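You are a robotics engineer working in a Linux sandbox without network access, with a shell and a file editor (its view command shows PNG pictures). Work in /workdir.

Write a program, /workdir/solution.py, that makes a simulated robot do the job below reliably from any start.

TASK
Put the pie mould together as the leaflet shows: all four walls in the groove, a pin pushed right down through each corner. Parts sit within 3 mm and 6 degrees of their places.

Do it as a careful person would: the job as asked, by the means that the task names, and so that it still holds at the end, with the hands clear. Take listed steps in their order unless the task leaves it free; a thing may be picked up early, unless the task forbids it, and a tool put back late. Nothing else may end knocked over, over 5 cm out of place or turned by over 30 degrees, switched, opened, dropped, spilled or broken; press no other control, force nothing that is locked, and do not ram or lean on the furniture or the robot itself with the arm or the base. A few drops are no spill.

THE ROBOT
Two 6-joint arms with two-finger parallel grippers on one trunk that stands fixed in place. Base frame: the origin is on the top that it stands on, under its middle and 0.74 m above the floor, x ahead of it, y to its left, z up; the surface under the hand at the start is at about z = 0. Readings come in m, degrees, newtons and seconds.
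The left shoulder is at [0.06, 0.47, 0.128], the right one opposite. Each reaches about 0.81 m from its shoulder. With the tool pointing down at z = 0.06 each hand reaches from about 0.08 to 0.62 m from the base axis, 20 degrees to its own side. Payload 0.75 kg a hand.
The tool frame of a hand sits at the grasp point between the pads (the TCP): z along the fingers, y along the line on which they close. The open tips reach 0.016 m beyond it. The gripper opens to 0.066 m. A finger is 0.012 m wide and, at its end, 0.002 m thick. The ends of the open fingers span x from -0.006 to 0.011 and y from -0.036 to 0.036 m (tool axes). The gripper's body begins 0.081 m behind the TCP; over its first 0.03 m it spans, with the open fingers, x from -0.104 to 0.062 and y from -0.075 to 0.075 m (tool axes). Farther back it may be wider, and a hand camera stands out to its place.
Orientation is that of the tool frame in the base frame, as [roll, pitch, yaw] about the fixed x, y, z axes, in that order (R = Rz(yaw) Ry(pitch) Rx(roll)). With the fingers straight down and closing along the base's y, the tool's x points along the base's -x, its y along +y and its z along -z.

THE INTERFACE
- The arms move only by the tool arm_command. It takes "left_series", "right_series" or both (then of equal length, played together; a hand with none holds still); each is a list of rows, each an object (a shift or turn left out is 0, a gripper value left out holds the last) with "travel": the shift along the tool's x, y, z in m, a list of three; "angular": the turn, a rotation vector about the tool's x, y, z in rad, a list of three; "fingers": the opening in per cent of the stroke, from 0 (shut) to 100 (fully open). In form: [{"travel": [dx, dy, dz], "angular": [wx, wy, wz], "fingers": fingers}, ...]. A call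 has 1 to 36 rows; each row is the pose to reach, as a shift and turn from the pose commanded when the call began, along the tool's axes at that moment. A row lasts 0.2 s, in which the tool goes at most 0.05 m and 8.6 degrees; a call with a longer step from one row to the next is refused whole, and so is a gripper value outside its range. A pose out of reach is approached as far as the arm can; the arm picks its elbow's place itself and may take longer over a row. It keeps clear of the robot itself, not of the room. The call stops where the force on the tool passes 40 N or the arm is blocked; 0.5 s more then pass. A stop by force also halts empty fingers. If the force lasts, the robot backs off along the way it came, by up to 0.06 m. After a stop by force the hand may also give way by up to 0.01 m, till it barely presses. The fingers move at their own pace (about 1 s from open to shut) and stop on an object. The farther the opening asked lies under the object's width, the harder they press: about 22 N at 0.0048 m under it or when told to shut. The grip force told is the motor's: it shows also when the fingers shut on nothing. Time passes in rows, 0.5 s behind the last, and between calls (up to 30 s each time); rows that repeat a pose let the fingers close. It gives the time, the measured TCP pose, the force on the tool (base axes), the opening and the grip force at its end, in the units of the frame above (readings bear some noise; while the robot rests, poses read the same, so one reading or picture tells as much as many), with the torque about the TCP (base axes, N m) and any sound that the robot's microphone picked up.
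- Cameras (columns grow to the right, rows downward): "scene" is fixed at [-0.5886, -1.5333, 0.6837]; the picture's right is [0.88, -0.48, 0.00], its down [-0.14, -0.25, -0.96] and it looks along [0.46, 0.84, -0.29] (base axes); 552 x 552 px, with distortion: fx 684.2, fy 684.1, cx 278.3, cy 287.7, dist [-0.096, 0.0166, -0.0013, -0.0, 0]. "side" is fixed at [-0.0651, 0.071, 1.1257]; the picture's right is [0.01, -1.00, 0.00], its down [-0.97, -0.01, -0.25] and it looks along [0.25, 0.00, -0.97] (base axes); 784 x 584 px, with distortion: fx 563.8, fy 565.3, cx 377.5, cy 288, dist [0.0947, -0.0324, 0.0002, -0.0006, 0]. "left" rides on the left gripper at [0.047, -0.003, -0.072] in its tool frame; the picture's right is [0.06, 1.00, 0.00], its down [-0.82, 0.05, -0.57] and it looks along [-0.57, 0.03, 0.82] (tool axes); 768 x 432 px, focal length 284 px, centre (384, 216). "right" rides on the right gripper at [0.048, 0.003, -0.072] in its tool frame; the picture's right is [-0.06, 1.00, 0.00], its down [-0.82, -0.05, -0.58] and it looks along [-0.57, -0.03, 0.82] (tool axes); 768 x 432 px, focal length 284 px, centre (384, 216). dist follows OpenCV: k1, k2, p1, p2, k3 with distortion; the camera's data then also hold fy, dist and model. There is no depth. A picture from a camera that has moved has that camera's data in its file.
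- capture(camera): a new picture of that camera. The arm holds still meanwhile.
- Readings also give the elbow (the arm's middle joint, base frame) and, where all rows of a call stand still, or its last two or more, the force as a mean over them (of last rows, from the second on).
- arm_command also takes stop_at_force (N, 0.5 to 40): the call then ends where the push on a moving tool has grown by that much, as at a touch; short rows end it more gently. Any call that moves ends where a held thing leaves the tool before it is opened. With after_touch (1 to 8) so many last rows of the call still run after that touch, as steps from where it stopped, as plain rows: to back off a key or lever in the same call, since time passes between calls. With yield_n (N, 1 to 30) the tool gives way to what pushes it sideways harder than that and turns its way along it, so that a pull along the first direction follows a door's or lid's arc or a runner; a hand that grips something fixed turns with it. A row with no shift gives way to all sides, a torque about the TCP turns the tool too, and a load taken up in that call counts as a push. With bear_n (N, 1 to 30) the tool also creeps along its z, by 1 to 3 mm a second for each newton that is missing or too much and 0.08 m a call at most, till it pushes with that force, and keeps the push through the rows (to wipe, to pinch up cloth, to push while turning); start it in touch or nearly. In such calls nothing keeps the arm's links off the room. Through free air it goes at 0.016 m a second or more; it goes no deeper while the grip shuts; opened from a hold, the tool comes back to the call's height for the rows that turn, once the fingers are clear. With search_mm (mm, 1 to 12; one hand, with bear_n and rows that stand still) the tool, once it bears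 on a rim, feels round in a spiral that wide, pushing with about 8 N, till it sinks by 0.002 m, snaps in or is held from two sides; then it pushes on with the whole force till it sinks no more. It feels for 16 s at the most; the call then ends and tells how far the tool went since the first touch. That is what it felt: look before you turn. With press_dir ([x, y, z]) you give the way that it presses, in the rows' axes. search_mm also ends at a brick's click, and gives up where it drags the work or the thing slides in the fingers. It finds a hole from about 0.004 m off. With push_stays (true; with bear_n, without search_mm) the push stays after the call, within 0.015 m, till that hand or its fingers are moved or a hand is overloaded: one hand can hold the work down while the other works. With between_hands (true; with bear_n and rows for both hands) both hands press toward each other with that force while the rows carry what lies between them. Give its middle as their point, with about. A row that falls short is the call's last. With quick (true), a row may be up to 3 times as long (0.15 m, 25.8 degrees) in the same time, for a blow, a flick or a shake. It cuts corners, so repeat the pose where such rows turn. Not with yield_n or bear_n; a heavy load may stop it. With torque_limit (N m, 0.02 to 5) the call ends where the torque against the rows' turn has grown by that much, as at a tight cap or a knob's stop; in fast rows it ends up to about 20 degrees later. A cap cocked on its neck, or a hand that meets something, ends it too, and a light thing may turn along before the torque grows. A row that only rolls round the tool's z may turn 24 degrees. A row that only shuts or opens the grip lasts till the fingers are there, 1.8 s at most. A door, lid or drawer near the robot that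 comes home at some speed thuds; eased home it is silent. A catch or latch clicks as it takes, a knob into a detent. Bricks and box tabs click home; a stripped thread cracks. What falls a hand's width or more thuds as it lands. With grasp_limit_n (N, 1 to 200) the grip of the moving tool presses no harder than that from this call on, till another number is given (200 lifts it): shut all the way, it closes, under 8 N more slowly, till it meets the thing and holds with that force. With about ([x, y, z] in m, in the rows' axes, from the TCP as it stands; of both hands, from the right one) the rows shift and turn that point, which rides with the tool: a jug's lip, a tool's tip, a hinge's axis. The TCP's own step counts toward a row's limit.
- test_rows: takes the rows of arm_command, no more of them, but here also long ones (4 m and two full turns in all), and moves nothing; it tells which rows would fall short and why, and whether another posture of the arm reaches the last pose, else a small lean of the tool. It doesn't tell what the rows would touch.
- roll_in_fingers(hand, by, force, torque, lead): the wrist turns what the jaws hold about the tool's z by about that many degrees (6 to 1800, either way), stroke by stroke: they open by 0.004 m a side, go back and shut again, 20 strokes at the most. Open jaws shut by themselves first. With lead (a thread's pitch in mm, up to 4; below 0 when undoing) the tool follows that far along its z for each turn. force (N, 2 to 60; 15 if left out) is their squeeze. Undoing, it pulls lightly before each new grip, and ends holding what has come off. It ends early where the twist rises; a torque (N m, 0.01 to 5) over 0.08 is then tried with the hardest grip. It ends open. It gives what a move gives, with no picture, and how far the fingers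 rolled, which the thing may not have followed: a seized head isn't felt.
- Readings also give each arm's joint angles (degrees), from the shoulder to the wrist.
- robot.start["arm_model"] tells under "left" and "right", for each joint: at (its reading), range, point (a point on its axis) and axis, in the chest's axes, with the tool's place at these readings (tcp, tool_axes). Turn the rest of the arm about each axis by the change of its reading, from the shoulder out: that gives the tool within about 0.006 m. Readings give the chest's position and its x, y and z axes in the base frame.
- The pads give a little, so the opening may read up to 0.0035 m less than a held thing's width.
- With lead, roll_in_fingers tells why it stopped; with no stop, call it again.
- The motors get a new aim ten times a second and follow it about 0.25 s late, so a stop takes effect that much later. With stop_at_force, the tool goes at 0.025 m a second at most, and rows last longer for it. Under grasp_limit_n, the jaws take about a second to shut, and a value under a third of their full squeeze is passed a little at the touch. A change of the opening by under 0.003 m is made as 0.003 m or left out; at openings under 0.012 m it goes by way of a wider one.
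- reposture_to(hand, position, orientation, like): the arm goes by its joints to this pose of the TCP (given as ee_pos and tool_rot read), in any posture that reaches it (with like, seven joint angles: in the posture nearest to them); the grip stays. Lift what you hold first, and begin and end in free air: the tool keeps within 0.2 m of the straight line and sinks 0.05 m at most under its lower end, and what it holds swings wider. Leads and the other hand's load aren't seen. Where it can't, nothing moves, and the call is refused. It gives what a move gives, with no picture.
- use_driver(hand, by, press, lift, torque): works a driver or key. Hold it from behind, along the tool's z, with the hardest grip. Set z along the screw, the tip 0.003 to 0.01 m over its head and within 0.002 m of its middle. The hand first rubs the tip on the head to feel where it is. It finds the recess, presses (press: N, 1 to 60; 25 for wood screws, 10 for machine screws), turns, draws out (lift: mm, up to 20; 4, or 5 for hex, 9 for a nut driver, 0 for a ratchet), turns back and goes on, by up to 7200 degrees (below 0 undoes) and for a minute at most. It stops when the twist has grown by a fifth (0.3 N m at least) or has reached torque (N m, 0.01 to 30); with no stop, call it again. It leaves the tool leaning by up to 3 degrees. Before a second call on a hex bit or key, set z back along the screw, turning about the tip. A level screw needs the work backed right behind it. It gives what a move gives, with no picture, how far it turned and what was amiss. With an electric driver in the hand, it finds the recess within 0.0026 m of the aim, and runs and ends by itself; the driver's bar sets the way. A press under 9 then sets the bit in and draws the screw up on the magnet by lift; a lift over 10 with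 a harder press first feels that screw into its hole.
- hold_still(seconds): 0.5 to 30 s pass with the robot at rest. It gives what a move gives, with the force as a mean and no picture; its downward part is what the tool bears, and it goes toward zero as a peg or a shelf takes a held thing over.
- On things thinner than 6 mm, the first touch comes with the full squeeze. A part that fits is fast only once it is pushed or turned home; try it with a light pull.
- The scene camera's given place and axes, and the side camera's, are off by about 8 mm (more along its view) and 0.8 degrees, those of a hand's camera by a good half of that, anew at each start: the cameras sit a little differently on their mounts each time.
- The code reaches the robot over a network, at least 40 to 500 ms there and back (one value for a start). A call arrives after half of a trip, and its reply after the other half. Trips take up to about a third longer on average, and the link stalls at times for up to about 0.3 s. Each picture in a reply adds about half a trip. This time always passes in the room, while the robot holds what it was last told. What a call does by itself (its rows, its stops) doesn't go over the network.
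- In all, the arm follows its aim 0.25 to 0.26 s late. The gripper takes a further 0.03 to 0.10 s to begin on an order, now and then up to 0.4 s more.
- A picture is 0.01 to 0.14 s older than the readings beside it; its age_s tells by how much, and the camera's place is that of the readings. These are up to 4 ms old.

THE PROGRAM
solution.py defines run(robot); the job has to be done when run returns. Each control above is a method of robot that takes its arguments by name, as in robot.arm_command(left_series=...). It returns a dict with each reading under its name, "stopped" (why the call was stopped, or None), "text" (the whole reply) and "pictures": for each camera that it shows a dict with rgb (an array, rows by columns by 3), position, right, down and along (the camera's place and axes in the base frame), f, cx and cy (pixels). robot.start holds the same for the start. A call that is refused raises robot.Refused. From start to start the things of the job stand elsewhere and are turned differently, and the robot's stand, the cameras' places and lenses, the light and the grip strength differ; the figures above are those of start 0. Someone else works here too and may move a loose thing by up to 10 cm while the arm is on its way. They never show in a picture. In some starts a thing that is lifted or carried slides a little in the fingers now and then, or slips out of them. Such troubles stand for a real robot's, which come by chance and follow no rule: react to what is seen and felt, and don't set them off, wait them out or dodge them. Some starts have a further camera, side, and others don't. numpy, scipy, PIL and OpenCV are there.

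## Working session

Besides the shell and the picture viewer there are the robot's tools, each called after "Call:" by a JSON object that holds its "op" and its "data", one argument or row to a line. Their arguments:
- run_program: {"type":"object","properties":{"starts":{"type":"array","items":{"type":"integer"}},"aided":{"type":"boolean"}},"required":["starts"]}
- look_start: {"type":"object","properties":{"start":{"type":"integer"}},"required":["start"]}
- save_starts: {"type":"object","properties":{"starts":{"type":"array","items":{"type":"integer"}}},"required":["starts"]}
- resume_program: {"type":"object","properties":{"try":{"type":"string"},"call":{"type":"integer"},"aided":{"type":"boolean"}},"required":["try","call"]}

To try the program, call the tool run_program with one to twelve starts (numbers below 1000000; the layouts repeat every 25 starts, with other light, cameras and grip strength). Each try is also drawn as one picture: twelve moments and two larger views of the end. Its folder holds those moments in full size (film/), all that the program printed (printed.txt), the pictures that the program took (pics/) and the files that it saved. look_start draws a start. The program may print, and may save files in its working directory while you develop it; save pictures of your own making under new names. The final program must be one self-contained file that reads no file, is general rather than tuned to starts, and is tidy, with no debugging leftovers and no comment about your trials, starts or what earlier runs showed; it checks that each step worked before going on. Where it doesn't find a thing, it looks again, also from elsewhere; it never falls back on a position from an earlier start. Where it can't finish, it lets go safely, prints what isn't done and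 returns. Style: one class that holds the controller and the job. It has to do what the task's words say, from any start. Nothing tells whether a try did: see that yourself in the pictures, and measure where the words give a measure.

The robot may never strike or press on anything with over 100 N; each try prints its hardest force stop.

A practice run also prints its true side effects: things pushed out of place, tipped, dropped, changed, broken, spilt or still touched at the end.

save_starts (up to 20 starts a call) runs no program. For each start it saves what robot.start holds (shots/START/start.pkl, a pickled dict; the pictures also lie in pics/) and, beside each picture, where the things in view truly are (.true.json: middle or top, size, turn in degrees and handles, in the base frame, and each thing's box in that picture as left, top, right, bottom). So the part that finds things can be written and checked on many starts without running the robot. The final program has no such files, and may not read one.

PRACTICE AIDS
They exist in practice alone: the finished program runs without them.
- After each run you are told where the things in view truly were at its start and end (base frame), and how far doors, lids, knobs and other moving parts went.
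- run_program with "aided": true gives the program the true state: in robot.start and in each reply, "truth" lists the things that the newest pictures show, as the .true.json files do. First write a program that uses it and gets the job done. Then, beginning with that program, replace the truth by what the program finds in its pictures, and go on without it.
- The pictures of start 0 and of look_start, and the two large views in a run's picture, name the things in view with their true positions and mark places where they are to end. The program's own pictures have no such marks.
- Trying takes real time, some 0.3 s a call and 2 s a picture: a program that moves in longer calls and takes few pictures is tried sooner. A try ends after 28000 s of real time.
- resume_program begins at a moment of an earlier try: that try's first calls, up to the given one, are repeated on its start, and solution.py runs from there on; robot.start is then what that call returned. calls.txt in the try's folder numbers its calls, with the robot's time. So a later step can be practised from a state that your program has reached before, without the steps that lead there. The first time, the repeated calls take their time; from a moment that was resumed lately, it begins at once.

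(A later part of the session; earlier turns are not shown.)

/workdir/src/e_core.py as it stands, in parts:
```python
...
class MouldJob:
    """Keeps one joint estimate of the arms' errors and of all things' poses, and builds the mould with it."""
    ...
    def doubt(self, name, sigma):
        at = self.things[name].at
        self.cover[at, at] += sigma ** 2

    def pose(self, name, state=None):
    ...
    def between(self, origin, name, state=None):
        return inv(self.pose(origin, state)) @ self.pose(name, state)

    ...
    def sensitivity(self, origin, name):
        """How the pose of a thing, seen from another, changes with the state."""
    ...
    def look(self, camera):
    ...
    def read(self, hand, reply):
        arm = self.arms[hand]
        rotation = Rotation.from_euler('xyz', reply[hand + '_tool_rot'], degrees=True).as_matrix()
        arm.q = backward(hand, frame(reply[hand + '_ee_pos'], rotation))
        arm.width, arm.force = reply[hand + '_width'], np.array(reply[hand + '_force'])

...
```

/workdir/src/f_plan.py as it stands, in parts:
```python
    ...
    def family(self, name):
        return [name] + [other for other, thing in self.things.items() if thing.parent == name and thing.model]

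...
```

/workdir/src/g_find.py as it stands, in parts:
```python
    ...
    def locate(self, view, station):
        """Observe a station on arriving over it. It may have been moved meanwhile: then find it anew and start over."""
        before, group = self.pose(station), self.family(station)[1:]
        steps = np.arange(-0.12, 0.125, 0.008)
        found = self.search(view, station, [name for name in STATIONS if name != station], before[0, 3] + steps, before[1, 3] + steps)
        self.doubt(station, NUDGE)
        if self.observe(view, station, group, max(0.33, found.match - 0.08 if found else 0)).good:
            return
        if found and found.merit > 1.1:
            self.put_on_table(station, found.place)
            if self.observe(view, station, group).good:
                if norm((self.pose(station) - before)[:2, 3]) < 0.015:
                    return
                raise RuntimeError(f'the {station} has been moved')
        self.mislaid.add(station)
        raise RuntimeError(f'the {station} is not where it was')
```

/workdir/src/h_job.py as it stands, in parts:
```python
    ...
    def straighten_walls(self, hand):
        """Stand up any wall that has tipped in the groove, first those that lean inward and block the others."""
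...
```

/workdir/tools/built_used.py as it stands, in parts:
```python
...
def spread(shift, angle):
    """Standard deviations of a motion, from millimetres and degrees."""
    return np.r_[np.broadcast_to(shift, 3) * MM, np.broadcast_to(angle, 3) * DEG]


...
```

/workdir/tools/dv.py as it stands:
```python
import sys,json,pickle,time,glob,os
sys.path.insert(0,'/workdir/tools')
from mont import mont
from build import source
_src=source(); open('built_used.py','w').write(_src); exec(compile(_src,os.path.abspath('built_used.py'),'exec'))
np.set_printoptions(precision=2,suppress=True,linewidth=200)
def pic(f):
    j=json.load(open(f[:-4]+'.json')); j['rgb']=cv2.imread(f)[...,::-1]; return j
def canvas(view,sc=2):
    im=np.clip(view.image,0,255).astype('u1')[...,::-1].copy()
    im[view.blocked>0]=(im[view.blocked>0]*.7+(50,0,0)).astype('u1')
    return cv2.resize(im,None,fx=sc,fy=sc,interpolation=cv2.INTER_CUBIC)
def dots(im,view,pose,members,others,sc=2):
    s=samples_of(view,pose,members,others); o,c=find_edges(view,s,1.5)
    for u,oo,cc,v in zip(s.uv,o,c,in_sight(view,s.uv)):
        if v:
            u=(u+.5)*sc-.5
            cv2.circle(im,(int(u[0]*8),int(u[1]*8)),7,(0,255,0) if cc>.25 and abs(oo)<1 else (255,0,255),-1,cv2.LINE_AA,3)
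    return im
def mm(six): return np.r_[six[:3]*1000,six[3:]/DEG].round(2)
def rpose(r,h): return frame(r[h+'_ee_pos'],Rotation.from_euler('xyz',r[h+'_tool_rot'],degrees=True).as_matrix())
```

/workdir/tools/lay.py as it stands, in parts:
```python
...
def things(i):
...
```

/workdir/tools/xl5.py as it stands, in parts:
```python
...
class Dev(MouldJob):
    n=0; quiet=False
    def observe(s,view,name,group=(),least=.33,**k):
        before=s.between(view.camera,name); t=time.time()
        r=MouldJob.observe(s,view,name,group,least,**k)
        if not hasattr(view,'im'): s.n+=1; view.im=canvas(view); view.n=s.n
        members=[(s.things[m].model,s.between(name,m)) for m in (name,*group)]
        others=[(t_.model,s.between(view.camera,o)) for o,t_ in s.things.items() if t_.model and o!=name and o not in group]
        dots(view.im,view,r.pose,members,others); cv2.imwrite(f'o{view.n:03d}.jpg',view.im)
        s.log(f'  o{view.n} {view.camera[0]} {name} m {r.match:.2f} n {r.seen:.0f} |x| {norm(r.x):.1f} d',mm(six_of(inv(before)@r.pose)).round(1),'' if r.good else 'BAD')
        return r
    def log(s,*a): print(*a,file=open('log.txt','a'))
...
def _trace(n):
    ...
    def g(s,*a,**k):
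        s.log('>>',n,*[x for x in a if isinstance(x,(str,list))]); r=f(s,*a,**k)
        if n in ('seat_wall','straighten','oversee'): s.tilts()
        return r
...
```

```bash
cd /workdir; cat src/h_job.py
```

```text
    # ------------------------------------------------------------ handling parts

    def kind(self, part):
        return KINDS[self.things[part].model]

    def rise(self, hand, height, pace=0.008):
        self.follow(hand, self.line(hand, frame(height * Z) @ self.pose(hand), pace), free=False)

    def inspect(self, hand, station, parts=(), first=False):
        """Look at a station, which may have been nudged, and at some parts; tell which of those were recognised."""
        view = self.look(hand)
        if first:
            self.locate(view, station)
        else:
            self.doubt(station, NUDGE * 0.6)
            self.observe(view, station, self.family(station)[1:] if station != 'base' else ())
        return {part for part in parts if self.observe(view, part, least=0.3).good}

    def approach(self, hand, station, goal, heights, parts=(), opening=None):
        """Come down over a goal, a function of the estimate, looking again at each height; tell which parts were seen."""
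        self.park(OTHER[hand])
        self.travel(hand, frame(heights[0] * Z) @ goal(), opening)
        seen = self.inspect(hand, station, parts, first=True)
        for height in heights[1:]:
            self.settle(hand, frame(height * Z) @ goal(), 2.5 * MM, pace=0.008)
            seen |= self.inspect(hand, station, parts)
        return seen

    def take_hold(self, hand, part, grasp):
        """Shut the fingers on a part, which then lies flat between them."""
        arm, kind = self.arms[hand], self.kind(part)
        self.grip(hand, 0, 6)
        if not HELD_WIDTH[0] < arm.width < HELD_WIDTH[1]:
            raise RuntimeError(f'the fingers missed {part}')
        within = self.between(hand, part)
        rotation = turn(Y * turn_vector(within[:3, :3] @ grasp[:3, :3])[1]) @ grasp[:3, :3].T
        centre = carry(within, kind.grasp) * (1, 0, 1)
        self.attach(part, hand, frame(centre - rotation @ kind.grasp, rotation), spread((1.5, 0.6, 1.5), (1, 2, 1)), pivot=frame())
        self.doubt(hand, spread(0.5, 0.3))
        arm.load = part

    def fetch(self, hand, part, seat):
        """Take a part out of its store."""
        kind, grasp = self.kind(part), self.choose_grasp(hand, part, seat)
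        self.approach(hand, kind.store, lambda: self.pose(part) @ grasp, (0.085, 0.035, 0.002), [part], kind.opening)
        self.trim(hand, self.pose(part) @ grasp, 0 * Z)
        self.take_hold(hand, part, grasp)
        self.doubt(kind.store, NUDGE)
        self.rise(hand, kind.draw, 0.005)
        self.observe(self.look(hand), part, least=0.3)
        self.rise(hand, 0.105 - kind.draw, 0.015)

    def goal_for(self, hand, place):
        """The tool's pose that puts what it holds at a place, the handier way round."""
        goals = np.array([place @ side @ self.between(self.arms[hand].load, hand) for side in (frame(), HALF_TURN)])
        return goals[(strain(hand, goals) + crowding(goals, hand_balls(0), self.obstacles())).argmin()]

    def offset(self, part, seat):
        """How a part lies against its seat: shifts and turns along the seat's axes."""
        return six_of(max((inv(seat) @ self.between('base', part) @ side for side in (frame(), HALF_TURN)), key=np.trace))

    def lower(self, hand, goal):
        """Go down into contact; the arm gives, and what it touches may shift."""
        self.follow(hand, self.line(hand, goal, 0.0025), free=False)
        self.doubt(hand, spread(0.5, 0.3))
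        self.doubt(self.arms[hand].load, spread(0.5, 0.6))

    def aim(self, hand, goal):
        """Bring the foot of the held part exactly over its place at a goal."""
        self.trim(hand, goal, self.between(hand, self.arms[hand].load)[:3, 3])

    def put_back(self, hand):
        """Return the held part to a free slot of its store."""
        arm = self.arms[hand]
        part, kind = arm.load, self.kind(arm.load)
        taken = [self.between(kind.store, other) for other in self.family(kind.store)[1:]]
        slot = next(slot for slot in kind.slots if all(norm((slot - other)[:2, 3]) > 0.02 for other in taken))

        def goal():
            return self.goal_for(hand, self.pose(kind.store) @ slot)

        self.approach(hand, kind.store, goal, (0.115, 0.07, 0.038), [part])
        self.aim(hand, frame(0.038 * Z) @ goal())
        self.lower(hand, goal())
        self.attach(part, kind.store, slot, kind.play)
        arm.load = None
        self.grip(hand, kind.opening)
        self.rise(hand, 0.05)

    # ------------------------------------------------------------ the steps of the job

    def slide_base(self, hand, lip, way):
        """Pinch the base by its outer lip and slide it along a way."""
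        self.approach(hand, 'base', lambda: self.pose('base') @ lip, (0.1, 0.05, 0.018), opening=0.011)
        goal = self.pose('base') @ lip
        self.trim(hand, frame(0.018 * Z) @ goal, 0.012 * Z)
        self.follow(hand, self.line(hand, goal, 0.003), free=False)
        self.grip(hand, 0)
        if not 0.003 < self.arms[hand].width < 0.009:
            raise RuntimeError('the fingers missed the lip of the base')
        held = self.between('base', hand)
        self.follow(hand, [self.joints_for(hand, pose @ held) for pose in way[1:]], free=False)
        now = self.pose(hand) @ inv(held)
        self.attach('base', None, level(now[0, 3], now[1, 3], 0, yaw_of(now)), STATION_ERROR * 0.3)
        self.grip(hand, 0.011)
        self.rise(hand, 0.1)
        self.inspect(hand, 'base', first=True)

    def seat_wall(self, hand, wall, seat):
        """Lower the held wall into the groove; a long one comes in from the side, past the short ones' knuckles."""
        kind = self.kind(wall)
        aside = 0.009 if kind is KINDS['long wall'] else 0.0

        def goal(out, up):
            return self.goal_for(hand, self.pose('base') @ seat @ frame((0, out, up)))

        self.doubt(wall, SLIDE)
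        self.approach(hand, 'base', lambda: goal(aside, 0), (kind.hover, (kind.hover + 0.02) / 2, 0.02), [wall])
        if aside:
            self.aim(hand, goal(aside, 0.02))
            self.follow(hand, self.line(hand, goal(0, 0.018), 0.0015))
            self.inspect(hand, 'base', [wall])
        self.aim(hand, goal(0, 0.018))
        self.lower(hand, goal(0, -0.002))
        self.leave_upright(hand, wall, seat)

    def leave_upright(self, hand, wall, seat):
        """Bring a wall that is held in the groove upright, and let go in two stages so that it stays so."""
        for attempt in range(3):
            self.inspect(hand, 'base', [wall])
            error = self.offset(wall, seat)
            if error[2] > 4 * MM:
                raise RuntimeError(f'{wall} does not go down into the groove')
            if abs(error[3]) < 0.6 * DEG or attempt == 2:
                break
            foot = self.pose('base') @ seat @ frame(error[:3])
            self.lower(hand, foot @ frame(rotation=turn(-X * error[3])) @ inv(foot) @ self.pose(hand))
        self.arms[hand].load, self.seated[wall] = None, seat
        self.stand(wall, error[0])
        self.grip(hand, 0.006)
        self.grip(hand, 0.02)
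        self.rise(hand, 0.05)

    def stand(self, wall, along):
        """Enter a wall as standing in the groove, where it is free to lean."""
        self.attach(wall, 'base', self.seated[wall] @ frame(along * X), spread((1.2, 0.3, 0.15), (3.5, 0.15, 0.2)))

    def walls_at(self, seat):
        """The short and the long wall that meet at a corner."""
        return [min((wall for wall in self.seated if self.things[wall].model == model),
                    key=lambda wall: norm((self.seated[wall] - seat)[:2, 3])) for model in ('short wall', 'long wall')]

    def loose_walls(self):
        pinned = {wall for part, seat in self.seated.items() if self.things[part].model == 'pin' for wall in self.walls_at(seat)}
        return [part for part in self.seated if self.things[part].model != 'pin' and part not in pinned]

    def oversee(self, hand, parts):
        """Look along the whole mould from above, from both ends if need be; tell which parts were recognised."""
        lookouts = np.array([self.pose('base') @ side @ pointing_down((-0.075, 0, 0.19)) for side in (frame(), HALF_TURN)])
        costs, seen = strain(hand, lookouts) + crowding(lookouts, hand_balls(STROKE), self.obstacles()), set()
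        self.park(OTHER[hand])
        for index in np.argsort(costs):
            if seen != set(parts) and costs[index] < costs.min() + 3:
                self.travel(hand, lookouts[index], STROKE)
                seen |= self.inspect(hand, 'base', [part for part in parts if part not in seen], first=True)
        return seen

    def straighten_walls(self, hand):
        """Stand up any wall that has tipped in the groove, first those that lean inward and block the others."""
        for _ in range(5):
            walls = self.loose_walls()
            for wall in walls:
                self.stand(wall, self.offset(wall, self.seated[wall])[0])
            seen = self.oversee(OTHER[hand] if self.arms[hand].load else hand, walls)
            leans = {wall: self.offset(wall, self.seated[wall])[3] for wall in seen}
            tipped = [wall for wall in seen if abs(leans[wall]) > 3 * DEG]
            if not tipped:
                return
            self.straighten(max(tipped, key=leans.get))

    def straighten(self, wall):
        kind, hand, seat = self.kind(wall), self.hands[self.things[wall].model], self.seated[wall]
        if self.arms[hand].load:
            self.put_back(hand)
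        costs, holds = self.awkwardness(hand, self.pose('base') @ seat, kind, self.obstacles(self.loose_walls()))
        grasp = holds[np.unravel_index(costs.argmin(), costs.shape)]

        def goal():
            return self.pose('base') @ seat @ grasp

        self.approach(hand, 'base', goal, (0.05, 0.002), [wall], 0.044)
        self.trim(hand, goal(), 0 * Z)
        self.stand(wall, self.offset(wall, seat)[0])
        self.take_hold(hand, wall, grasp)
        self.leave_upright(hand, wall, seat)

    def seat_pin(self, hand, pin, seat):
        """Feed the held pin into the top knuckle and push it down to its seat."""
        arm, (_, wall) = self.arms[hand], self.walls_at(seat)

        def goal(up, share=1.0):
            ends = carry(self.between('base', wall), [(s * CORNER_X * MM, 0, WALL_HEIGHT * MM) for s in (1, -1)])
            mouth = min(ends - seat[:3, 3], key=norm)
            return self.goal_for(hand, self.pose('base') @ frame(mouth * (share, share, 0) + up * Z) @ seat)

        self.doubt(pin, SLIDE)
        self.doubt(wall, spread(0.3, (1, 0, 0)))
        self.approach(hand, 'base', lambda: goal(0), (0.095, 0.084), [wall, pin])
        self.aim(hand, goal(0.084))
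        for up, share in ((0.066, 0.5), (0.03, 0), (-0.003, 0)):
            self.lower(hand, goal(up, share))
            self.inspect(hand, 'base', [pin])
            if self.offset(pin, seat)[2] > up + 7 * MM:
                raise RuntimeError(f'{pin} does not go down')
        self.attach(pin, 'base', seat, spread((1, 1, 3), (1, 1, 3)))
        arm.load, self.seated[pin] = None, seat
        self.grip(hand, 0.016)
        self.rise(hand, 0.04)
        self.inspect(hand, 'base', [pin])

    def back_off(self):
        """After a setback, take the hands straight up out of the work, with whatever they still hold."""
        for hand, arm in self.arms.items():
            if arm.load and arm.width < HELD_WIDTH[0]:
                part, arm.load = arm.load, None
                self.lost(hand, part)
            if not arm.load and arm.opening < 0.01:
                self.grip(hand, 0.02)
            height = self.pose(hand)[2, 3]
            clear = self.kind(arm.load).grasp[2] + 0.1 if arm.load else 0.15
            if height < clear:
                self.rise(hand, clear - height)

    def lost(self, hand, part):
        raise SystemExit('lost ' + part)

    def install(self, model, seat):
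        """Put the next part of a kind into a seat, starting over after each setback."""
        hand, kind = self.hands[model], KINDS[model]
        for _ in range(7):
            try:
                if self.mislaid:
                    self.find(self.mislaid)
                    self.mislaid.clear()
                for _ in range(2 if len(self.seated) <= 2 else 0):
                    plan = self.plan_slide()
                    if plan:
                        self.slide_base(*plan)
                if model != 'short wall' and self.loose_walls():
                    self.straighten_walls(hand)
                if not self.arms[hand].load:
                    self.fetch(hand, self.family(kind.store)[1], seat)
                return (self.seat_pin if model == 'pin' else self.seat_wall)(hand, self.arms[hand].load, seat)
            except (RuntimeError, self.robot.Refused) as setback:
                print(f'Setback: {setback}.')
                self.back_off()
        raise RuntimeError(f'a {model} could not be put in')

    def build(self):
        for hand in HANDS:
            self.follow(hand, self.line(hand, RESTS[hand]))
            self.calibrate(hand)
        self.find(STATIONS, HANDS)
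        self.hands = {model: 'left' if self.pose(kind.store)[1, 3] > 0 else 'right' for model, kind in KINDS.items()}
        for model, kind in KINDS.items():
            for seat in kind.seats:
                self.install(model, seat)

    def run(self):
        try:
            self.build()
            print('The mould is together.')
        except (RuntimeError, self.robot.Refused) as failure:
            print(f'Not finished: {failure}.')
        for hand in HANDS:
            self.park(hand)


def run(robot):
    MouldJob(robot).run()
```

```bash
cd /workdir; cat tools/log.sh; cat tools/rel.py; grep -n "SETBACK" runs/020_*/log.txt; grep -h " base m" runs/020_*/log.txt | awk '{print $5}' | sort -n | awk '{a[NR]=$1} END{for(i=1;i<=25;i++) printf "%s ",a[i]; print a[int(NR/2)], NR}'; for k in "pin block" "wide rack" "narrow rack"; do grep -h " $k m" runs/020_*/log.txt | awk '{print $6}' | sort -n | tr '\n' ' '; echo; done
```

```text
# log.sh RUNPATTERN [width]: log.txt without the quiet moves
cut -c1-${2:-150} /workdir/runs/$1*/log.txt | awk '!/^    f/ || /STOP/ || /\] \[ *-?[0-9.]+ +-?[0-9.]+ +-?([5-9]|[1-9][0-9])\.[0-9 ]*\]/' | tr -s ' '
import sys,glob,re
f=glob.glob(f'/workdir/runs/{sys.argv[1]}*/log.txt')[0]; out=''
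for l in open(f):
    l=re.sub(r' +',' ',l.strip())
    if l.startswith('>> fetch') and 'pin' in l and len(sys.argv)<3: break
    if l.startswith(('>> seat','>> stra','>> overs','!!')): out+='\n'+l[3:].replace(' wall','').replace("'",'')[:28]+': '
    elif l.startswith('REL'):
        v=[float(x) for x in l[l.index('[')+1:-1].split()]
        out+=f'{l[4]}{l[l.index("[")-2]}({v[0]:g},{v[1]:g},{v[2]:.0f},L{v[3]:g}) '
    elif l.startswith('TILTS'): out+='T '+' '.join(f'{n[0]}{t}' for n,c,t in eval(l[6:]))
print(out)
runs/020_start0/log.txt:40:!! SETBACK the fingers missed the lip of the base
runs/020_start0/log.txt:48:!! SETBACK the base is not where it was
0.07 0.08 0.08 0.44 0.45 0.47 0.48 0.48 0.50 0.50 0.50 0.52 0.52 0.52 0.53 0.53 0.54 0.54 0.55 0.55 0.56 0.56 0.56 0.56 0.57 0.69 259
0.33 0.34 0.37 0.39 0.40 0.41 0.41 0.41 0.41 0.41 0.42 0.43 0.44 0.45 0.45 0.45 0.47 0.47 0.47 0.47 0.48 0.48 0.48 0.49 0.49 0.49 0.50 0.50 0.50 0.52 0.52 0.52 0.52 0.53 0.53 0.54 0.56 0.56 0.58 0.59 0.60 0.61 0.61 0.63 0.66 0.68 0.82 0.96 0.98 1.00 1.04 1.10 1.20 1.29 1.29 1.35 1.40 1.43 1.43 1.44 1.46 
0.50 0.55 0.58 0.59 0.60 0.62 0.62 0.62 0.62 0.64 0.64 0.65 0.66 0.66 0.67 0.67 0.67 0.68 0.68 0.69 0.70 0.70 0.71 0.71 0.73 0.77 0.77 0.78 1.31 1.36 1.38 1.39 1.41 1.41 1.61 1.62 1.68 
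0.39 0.44 0.45 0.48 0.53 0.55 0.57 0.58 0.58 0.58 0.59 0.60 0.60 0.61 0.64 0.64 0.65 0.65 0.65 0.66 0.66 0.67 0.68 0.68 0.69 0.70 0.74 0.74 1.03 1.50 1.50 1.54 1.54 1.54 1.55 1.55 1.58 
```

```bash
cd /workdir; python - <<'E'
import re
p='src/h_job.py'; s=open(p).read()
old=s[s.index("        view = self.look(hand)\n        if first:"):s.index("        return {part for part in parts if self.observe(view, part, least=0.3).good}")]
new='''        view = self.look(hand)
        self.doubt(station, NUDGE * (1 if first else 0.6))
        if first or not self.observe(view, station, self.family(station)[1:] if station != 'base' else (), 0.42).good:
            self.locate(view, station)
'''
s=s.replace(old,new)
s=s.replace('''    def straighten_walls(self, hand):
        """Stand up any wall that has tipped in the groove, first those that lean inward and block the others."""''','''    def straighten_walls(self, hand, outward):
        """Stand up the walls that have tipped inward in the groove, and then, if asked, those that have tipped outward."""''')
s=s.replace("tipped = [wall for wall in seen if abs(leans[wall]) > 3 * DEG]","tipped = [wall for wall in seen if leans[wall] > 2.4 * DEG or outward and leans[wall] < -2.4 * DEG]")
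s=s.replace("self.straighten_walls(hand)\n","self.straighten_walls(hand, model == 'pin')\n")
open(p,'w').write(s)
p='src/g_find.py'; s=open(p).read()
s=s.replace("        self.doubt(station, NUDGE)\n        if self.observe(view, station, group, max(0.33,","        if self.observe(view, station, group, max(0.28,")
open(p,'w').write(s)
p='tools/xl5.py'; s=open(p).read()
s=s.replace("        r=MouldJob.observe(s,view,name,group,least,**k)\n","""        slope=s.sensitivity(view.camera,name); rec=dict(cam=view.camera,at=view.pose[:3,3],name=name,pose=before,cover=slope@s.cover@slope.T+np.diag(spread(.1,.04)**2),step=s.step,parent=s.things[name].parent,
            members=[(s.things[m].model,s.between(name,m)) for m in (name,*group)],others=[(t_.model,s.between(view.camera,o)) for o,t_ in s.things.items() if t_.model and o!=name and o not in group])
        r=MouldJob.observe(s,view,name,group,least,**k)
        rec.update(match=r.match,result=r.pose,n=getattr(view,'n',s.n+1)); pickle.dump(rec,open('fits.pkl','ab'))
""").replace("n=0; quiet=False","n=0; quiet=False; step=''").replace("        s.log('>>',n,","        s.step=n; s.log('>>',n,")
open(p,'w').write(s)
E
df -h /workdir | tail -1; du -sh runs
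```

```text
/dev/vda        252G  2.6G   79G   4% /
850M	runs
```

Call:
{"op": "run_program", "data": {
  "starts": [51,52,54,55,56,57,58,59],
  "aided": true
}}

```text
start 51: the program ran to its end; ended at 835 s after 414 calls; force stops 0; side effects: pm pin is still touched; picture: runs/021_start51/film.png
truly, at the start (base frame, m): mould base middle [0.175, 0.012, 0.007], turned 36.0 degrees; short mould wall middle [0.285, -0.249, 0.052], turned -93.0 degrees; long mould wall middle [0.221, 0.307, 0.052], turned -127.0 degrees; short mould wall middle [0.345, -0.252, 0.052], turned -93.0 degrees; long mould wall middle [0.27, 0.271, 0.052], turned -127.0 degrees; corner pin middle [0.1, -0.183, 0.058], turned -106.0 degrees; corner pin middle [0.085, -0.225, 0.058], turned -106.0 degrees; corner pin middle [0.072, -0.268, 0.058], turned -106.0 degrees; corner pin middle [0.058, -0.314, 0.058], turned -106.0 degrees; leaflet middle [0.502, 0.038, 0.133], turned -95.0 degrees; wide rack middle [0.246, 0.289, 0.015], turned -127.0 degrees; narrow rack middle [0.315, -0.25, 0.015], turned -93.0 degrees; pin block middle [0.079, -0.248, 0.018], turned -106.0 degrees
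truly, at the end (base frame, m): mould base middle [0.145, -0.034, 0.007], turned 45.0 degrees; short mould wall middle [0.216, 0.038, 0.045], turned -45.0 degrees; long mould wall middle [0.32, -0.49, 0.148], turned -13.0 degrees; short mould wall middle [0.081, -0.1, 0.044], turned -45.0 degrees; long mould wall middle [0.171, -0.061, 0.044], turned -135.0 degrees; corner pin middle [0.1, -0.186, 0.058], turned -105.0 degrees; corner pin middle [0.085, -0.228, 0.058], turned -105.0 degrees; corner pin middle [0.073, -0.272, 0.058], turned -105.0 degrees; corner pin middle [0.259, -0.474, 0.249], turned 179.0 degrees; wide rack middle [0.244, 0.29, 0.015], turned -127.0 degrees; narrow rack middle [0.312, -0.251, 0.015], turned -94.0 degrees; pin block middle [0.08, -0.252, 0.018], turned -105.0 degrees
Setback: short wall 2 does not go down into the groove.
Setback: long wall 1 does not go down into the groove.
Setback: long wall 2 does not go down into the groove.
Setback: pin 1 does not go down.
Setback: the fingers missed long wall 1.
Setback: the fingers missed long wall 1.
Setback: the fingers missed long wall 1.
Setback: the fingers missed long wall 1.
Setback: the fingers missed long wall 1.
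Setback: the fingers missed long wall 1.
Not finished: a pin could not be put in.

start 52: the program ran to its end; ended at 1049 s after 496 calls; force stops 0; side effects: none; picture: runs/021_start52/film.png
truly, at the start (base frame, m): mould base middle [0.244, -0.044, 0.007], turned 47.0 degrees; short mould wall middle [0.206, -0.215, 0.052], turned -91.0 degrees; long mould wall middle [0.195, 0.281, 0.052], turned -74.0 degrees; short mould wall middle [0.266, -0.216, 0.052], turned -91.0 degrees; long mould wall middle [0.253, 0.297, 0.052], turned -74.0 degrees; corner pin middle [0.011, -0.099, 0.058], turned -80.0 degrees; corner pin middle [0.016, -0.144, 0.058], turned -80.0 degrees; corner pin middle [0.024, -0.188, 0.058], turned -80.0 degrees; corner pin middle [0.032, -0.235, 0.058], turned -80.0 degrees; leaflet middle [0.504, -0.111, 0.133], turned -92.0 degrees; narrow rack middle [0.236, -0.215, 0.015], turned -91.0 degrees; wide rack middle [0.224, 0.289, 0.015], turned -74.0 degrees; pin block middle [0.021, -0.167, 0.018], turned -80.0 degrees
truly, at the end (base frame, m): mould base middle [0.176, -0.051, 0.007], turned 47.0 degrees; short mould wall middle [0.239, 0.016, 0.044], turned -44.0 degrees; long mould wall middle [0.149, -0.026, 0.044], turned -133.0 degrees; short mould wall middle [0.112, -0.118, 0.044], turned -44.0 degrees; long mould wall middle [0.203, -0.077, 0.044], turned -133.0 degrees; corner pin middle [0.086, -0.092, 0.058], turned -133.0 degrees; corner pin middle [0.265, -0.009, 0.058], turned -134.0 degrees; corner pin middle [0.14, -0.143, 0.058], turned -133.0 degrees; corner pin middle [0.211, 0.041, 0.058], turned -133.0 degrees; wide rack middle [0.224, 0.289, 0.015], turned -74.0 degrees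; narrow rack middle [0.235, -0.216, 0.015], turned -91.0 degrees
Setback: long wall 1 does not go down into the groove.
Setback: the base is not where it was.
Setback: long wall 1 does not go down into the groove.
Setback: the base is not where it was.
Setback: long wall 2 does not go down into the groove.
The mould is together.

start 54: the program ran to its end; ended at 722 s after 363 calls; force stops 0; side effects: none; picture: runs/021_start54/film.png
truly, at the start (base frame, m): mould base middle [0.224, 0.051, 0.007], turned -63.0 degrees; short mould wall middle [0.089, 0.261, 0.052], turned 70.0 degrees; long mould wall middle [0.151, -0.222, 0.052], turned 90.0 degrees; short mould wall middle [0.032, 0.282, 0.052], turned 70.0 degrees; long mould wall middle [0.091, -0.221, 0.052], turned 90.0 degrees; corner pin middle [0.226, 0.257, 0.058], turned 75.0 degrees; corner pin middle [0.241, 0.299, 0.058], turned 75.0 degrees; corner pin middle [0.253, 0.343, 0.058], turned 75.0 degrees; corner pin middle [0.266, 0.389, 0.058], turned 75.0 degrees; pin block middle [0.246, 0.323, 0.018], turned 75.0 degrees; wide rack middle [0.121, -0.221, 0.015], turned 90.0 degrees; narrow rack middle [0.061, 0.271, 0.015], turned 70.0 degrees
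truly, at the end (base frame, m): mould base middle [0.19, 0.076, 0.007], turned -82.0 degrees; short mould wall middle [0.204, -0.015, 0.044], turned -171.0 degrees; long mould wall middle [0.226, 0.082, 0.044], turned 98.0 degrees; short mould wall middle [0.177, 0.167, 0.044], turned -171.0 degrees; long mould wall middle [0.153, 0.07, 0.044], turned 98.0 degrees; corner pin middle [0.14, 0.161, 0.058], turned 98.0 degrees; corner pin middle [0.24, -0.01, 0.058], turned 99.0 degrees; corner pin middle [0.214, 0.172, 0.058], turned 98.0 degrees; corner pin middle [0.167, -0.02, 0.058], turned 99.0 degrees; pin block middle [0.243, 0.325, 0.018], turned 75.0 degrees; wide rack middle [0.12, -0.222, 0.015], turned 90.0 degrees; narrow rack middle [0.059, 0.273, 0.015], turned 70.0 degrees
The mould is together.

start 55: the program ran to its end; ended at 936 s after 487 calls; force stops 0; side effects: none; picture: runs/021_start55/film.png
truly, at the start (base frame, m): mould base middle [0.191, -0.005, 0.007], turned 34.0 degrees; short mould wall middle [0.007, 0.223, 0.052], turned 77.0 degrees; long mould wall middle [0.25, -0.264, 0.052], turned 100.0 degrees; short mould wall middle [-0.051, 0.237, 0.052], turned 77.0 degrees; long mould wall middle [0.191, -0.274, 0.052], turned 100.0 degrees; corner pin middle [0.32, 0.203, 0.058], turned 105.0 degrees; corner pin middle [0.311, 0.248, 0.058], turned 105.0 degrees; corner pin middle [0.3, 0.291, 0.058], turned 105.0 degrees; corner pin middle [0.288, 0.337, 0.058], turned 105.0 degrees; wide rack middle [0.221, -0.269, 0.015], turned 100.0 degrees; pin block middle [0.304, 0.27, 0.018], turned 105.0 degrees; narrow rack middle [-0.022, 0.23, 0.015], turned 77.0 degrees
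truly, at the end (base frame, m): mould base middle [0.192, 0.055, 0.007], turned 35.0 degrees; short mould wall middle [0.117, 0.002, 0.044], turned 124.0 degrees; long mould wall middle [0.214, 0.025, 0.044], turned 35.0 degrees; short mould wall middle [0.268, 0.107, 0.044], turned 125.0 degrees; long mould wall middle [0.171, 0.086, 0.044], turned 35.0 degrees; corner pin middle [0.246, 0.138, 0.058], turned 35.0 degrees; corner pin middle [0.138, -0.028, 0.058], turned 36.0 degrees; corner pin middle [0.289, 0.078, 0.058], turned 35.0 degrees; corner pin middle [0.096, 0.032, 0.058], turned 35.0 degrees; pin block middle [0.303, 0.271, 0.018], turned 105.0 degrees; wide rack middle [0.218, -0.27, 0.015], turned 100.0 degrees
Setback: long wall 1 does not go down into the groove.
Setback: long wall 1 does not go down into the groove.
Setback: long wall 1 does not go down into the groove.
Setback: long wall 1 does not go down into the groove.
Setback: pin 4 does not go down.
Setback: pin 4 does not go down.
Setback: pin 4 does not go down.
The mould is together.

start 56: the program ran to its end; ended at 784 s after 368 calls; force stops 0; side effects: none; picture: runs/021_start56/film.png
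truly, at the start (base frame, m): mould base middle [0.22, -0.022, 0.007], turned -34.0 degrees; short mould wall middle [0.085, 0.186, 0.052], turned 111.0 degrees; long mould wall middle [0.119, -0.235, 0.052], turned 123.0 degrees; short mould wall middle [0.029, 0.164, 0.052], turned 111.0 degrees; long mould wall middle [0.069, -0.268, 0.052], turned 123.0 degrees; corner pin middle [0.223, 0.236, 0.058], turned 82.0 degrees; corner pin middle [0.232, 0.28, 0.058], turned 82.0 degrees; corner pin middle [0.238, 0.325, 0.058], turned 82.0 degrees; corner pin middle [0.244, 0.372, 0.058], turned 82.0 degrees; pin block middle [0.233, 0.304, 0.018], turned 82.0 degrees; wide rack middle [0.094, -0.251, 0.015], turned 123.0 degrees; narrow rack middle [0.057, 0.175, 0.015], turned 111.0 degrees
truly, at the end (base frame, m): mould base middle [0.202, 0.079, 0.007], turned -92.0 degrees; short mould wall middle [0.198, -0.013, 0.044], turned 178.0 degrees; long mould wall middle [0.239, 0.078, 0.044], turned 88.0 degrees; short mould wall middle [0.205, 0.172, 0.044], turned 178.0 degrees; long mould wall middle [0.165, 0.081, 0.044], turned 88.0 degrees; corner pin middle [0.169, 0.172, 0.058], turned 89.0 degrees; corner pin middle [0.235, -0.014, 0.058], turned 88.0 degrees; corner pin middle [0.242, 0.17, 0.058], turned 87.0 degrees; corner pin middle [0.161, -0.01, 0.058], turned 88.0 degrees; pin block middle [0.231, 0.306, 0.018], turned 82.0 degrees; wide rack middle [0.092, -0.253, 0.015], turned 123.0 degrees
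Setback: short wall 1 does not go down into the groove.
Setback: pin 4 does not go down.
The mould is together.

start 57: the program ran to its end; ended at 822 s after 364 calls; force stops 0; side effects: none; picture: runs/021_start57/film.png
truly, at the start (base frame, m): mould base middle [0.219, 0.001, 0.007], turned 167.0 degrees; short mould wall middle [0.05, 0.167, 0.052], turned 86.0 degrees; long mould wall middle [0.057, -0.182, 0.052], turned 90.0 degrees; short mould wall middle [-0.01, 0.171, 0.052], turned 86.0 degrees; long mould wall middle [-0.003, -0.182, 0.052], turned 90.0 degrees; corner pin middle [0.297, 0.144, 0.058], turned 110.0 degrees; corner pin middle [0.284, 0.187, 0.058], turned 110.0 degrees; corner pin middle [0.269, 0.229, 0.058], turned 110.0 degrees; corner pin middle [0.252, 0.274, 0.058], turned 110.0 degrees; pin block middle [0.275, 0.209, 0.018], turned 110.0 degrees; narrow rack middle [0.02, 0.169, 0.015], turned 86.0 degrees; wide rack middle [0.027, -0.182, 0.015], turned 90.0 degrees
truly, at the end (base frame, m): mould base middle [0.158, 0.06, 0.007], turned 88.0 degrees; short mould wall middle [0.153, -0.032, 0.044], turned 178.0 degrees; long mould wall middle [0.195, 0.058, 0.044], turned 87.0 degrees; short mould wall middle [0.162, 0.152, 0.044], turned 178.0 degrees; long mould wall middle [0.121, 0.061, 0.044], turned 87.0 degrees; corner pin middle [0.125, 0.152, 0.058], turned 87.0 degrees; corner pin middle [0.191, -0.035, 0.058], turned 87.0 degrees; corner pin middle [0.27, 0.228, 0.058], turned 113.0 degrees; corner pin middle [0.252, 0.274, 0.058], turned 110.0 degrees; pin block middle [0.275, 0.208, 0.018], turned 110.0 degrees; narrow rack middle [0.02, 0.169, 0.015], turned 86.0 degrees
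Setback: long wall 1 does not go down into the groove.
Setback: pin 3 has slipped out of the fingers.
EXIT lost pin 3

start 58: the program ran to its end; ended at 150 s after 69 calls; force stops 0; side effects: none; picture: runs/021_start58/film.png
truly, at the start (base frame, m): mould base middle [0.197, 0.101, 0.007], turned -5.0 degrees; short mould wall middle [0.1, 0.272, 0.052], turned 95.0 degrees; long mould wall middle [0.072, -0.167, 0.052], turned 123.0 degrees; short mould wall middle [0.041, 0.267, 0.052], turned 95.0 degrees; long mould wall middle [0.022, -0.2, 0.052], turned 123.0 degrees; corner pin middle [0.227, 0.207, 0.058], turned 89.0 degrees; corner pin middle [0.231, 0.252, 0.058], turned 89.0 degrees; corner pin middle [0.232, 0.297, 0.058], turned 89.0 degrees; corner pin middle [0.232, 0.344, 0.058], turned 89.0 degrees; pin block middle [0.23, 0.276, 0.018], turned 89.0 degrees; narrow rack middle [0.07, 0.269, 0.015], turned 95.0 degrees; wide rack middle [0.047, -0.183, 0.015], turned 123.0 degrees
truly, at the end (base frame, m): mould base middle [0.185, 0.057, 0.007], turned 35.0 degrees; short mould wall middle [0.1, 0.276, 0.052], turned 95.0 degrees; long mould wall middle [0.072, -0.167, 0.052], turned 123.0 degrees; short mould wall middle [0.107, 0.002, 0.044], turned 125.0 degrees; long mould wall middle [0.022, -0.2, 0.052], turned 123.0 degrees; corner pin middle [0.227, 0.207, 0.058], turned 89.0 degrees; corner pin middle [0.231, 0.252, 0.058], turned 89.0 degrees; corner pin middle [0.232, 0.297, 0.058], turned 89.0 degrees; corner pin middle [0.232, 0.344, 0.058], turned 89.0 degrees; narrow rack middle [0.07, 0.269, 0.015], turned 95.0 degrees; pin block middle [0.23, 0.276, 0.018], turned 89.0 degrees; leaflet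 middle [-0.198, 0.002, 0.133], turned 95.0 degrees
Setback: short wall 2 has slipped out of the fingers.
EXIT lost short wall 2

start 59: the program ran to its end; ended at 695 s after 408 calls; force stops 0; side effects: none; picture: runs/021_start59/film.png
truly, at the start (base frame, m): mould base middle [0.129, -0.018, 0.007], turned -97.0 degrees; short mould wall middle [0.222, -0.275, 0.052], turned -99.0 degrees; long mould wall middle [0.111, 0.23, 0.052], turned -56.0 degrees; short mould wall middle [0.281, -0.285, 0.052], turned -99.0 degrees; long mould wall middle [0.161, 0.263, 0.052], turned -56.0 degrees; corner pin middle [0.089, -0.19, 0.058], turned -112.0 degrees; corner pin middle [0.07, -0.231, 0.058], turned -112.0 degrees; corner pin middle [0.053, -0.272, 0.058], turned -112.0 degrees; corner pin middle [0.035, -0.317, 0.058], turned -112.0 degrees; leaflet middle [0.475, -0.05, 0.133], turned -102.0 degrees; narrow rack middle [0.252, -0.28, 0.015], turned -99.0 degrees; wide rack middle [0.136, 0.247, 0.015], turned -56.0 degrees; pin block middle [0.062, -0.253, 0.018], turned -112.0 degrees
truly, at the end (base frame, m): mould base middle [0.121, -0.042, 0.007], turned -108.0 degrees; short mould wall middle [0.15, 0.045, 0.044], turned -18.0 degrees; long mould wall middle [0.086, -0.03, 0.044], turned -108.0 degrees; short mould wall middle [0.091, -0.129, 0.044], turned -18.0 degrees; long mould wall middle [0.156, -0.054, 0.044], turned -108.0 degrees; corner pin middle [0.057, -0.117, 0.058], turned -108.0 degrees; corner pin middle [0.185, 0.034, 0.058], turned -108.0 degrees; corner pin middle [0.126, -0.141, 0.058], turned -107.0 degrees; corner pin middle [0.115, 0.056, 0.058], turned -110.0 degrees; narrow rack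 middle [0.25, -0.28, 0.015], turned -99.0 degrees; wide rack middle [0.137, 0.247, 0.015], turned -56.0 degrees; pin block middle [0.062, -0.258, 0.018], turned -112.0 degrees
Setback: short wall 1 does not go down into the groove.
Setback: short wall 2 does not go down into the groove.
Setback: short wall 2 does not go down into the groove.
Setback: short wall 2 does not go down into the groove.
Setback: short wall 2 does not go down into the groove.
The mould is together.
```

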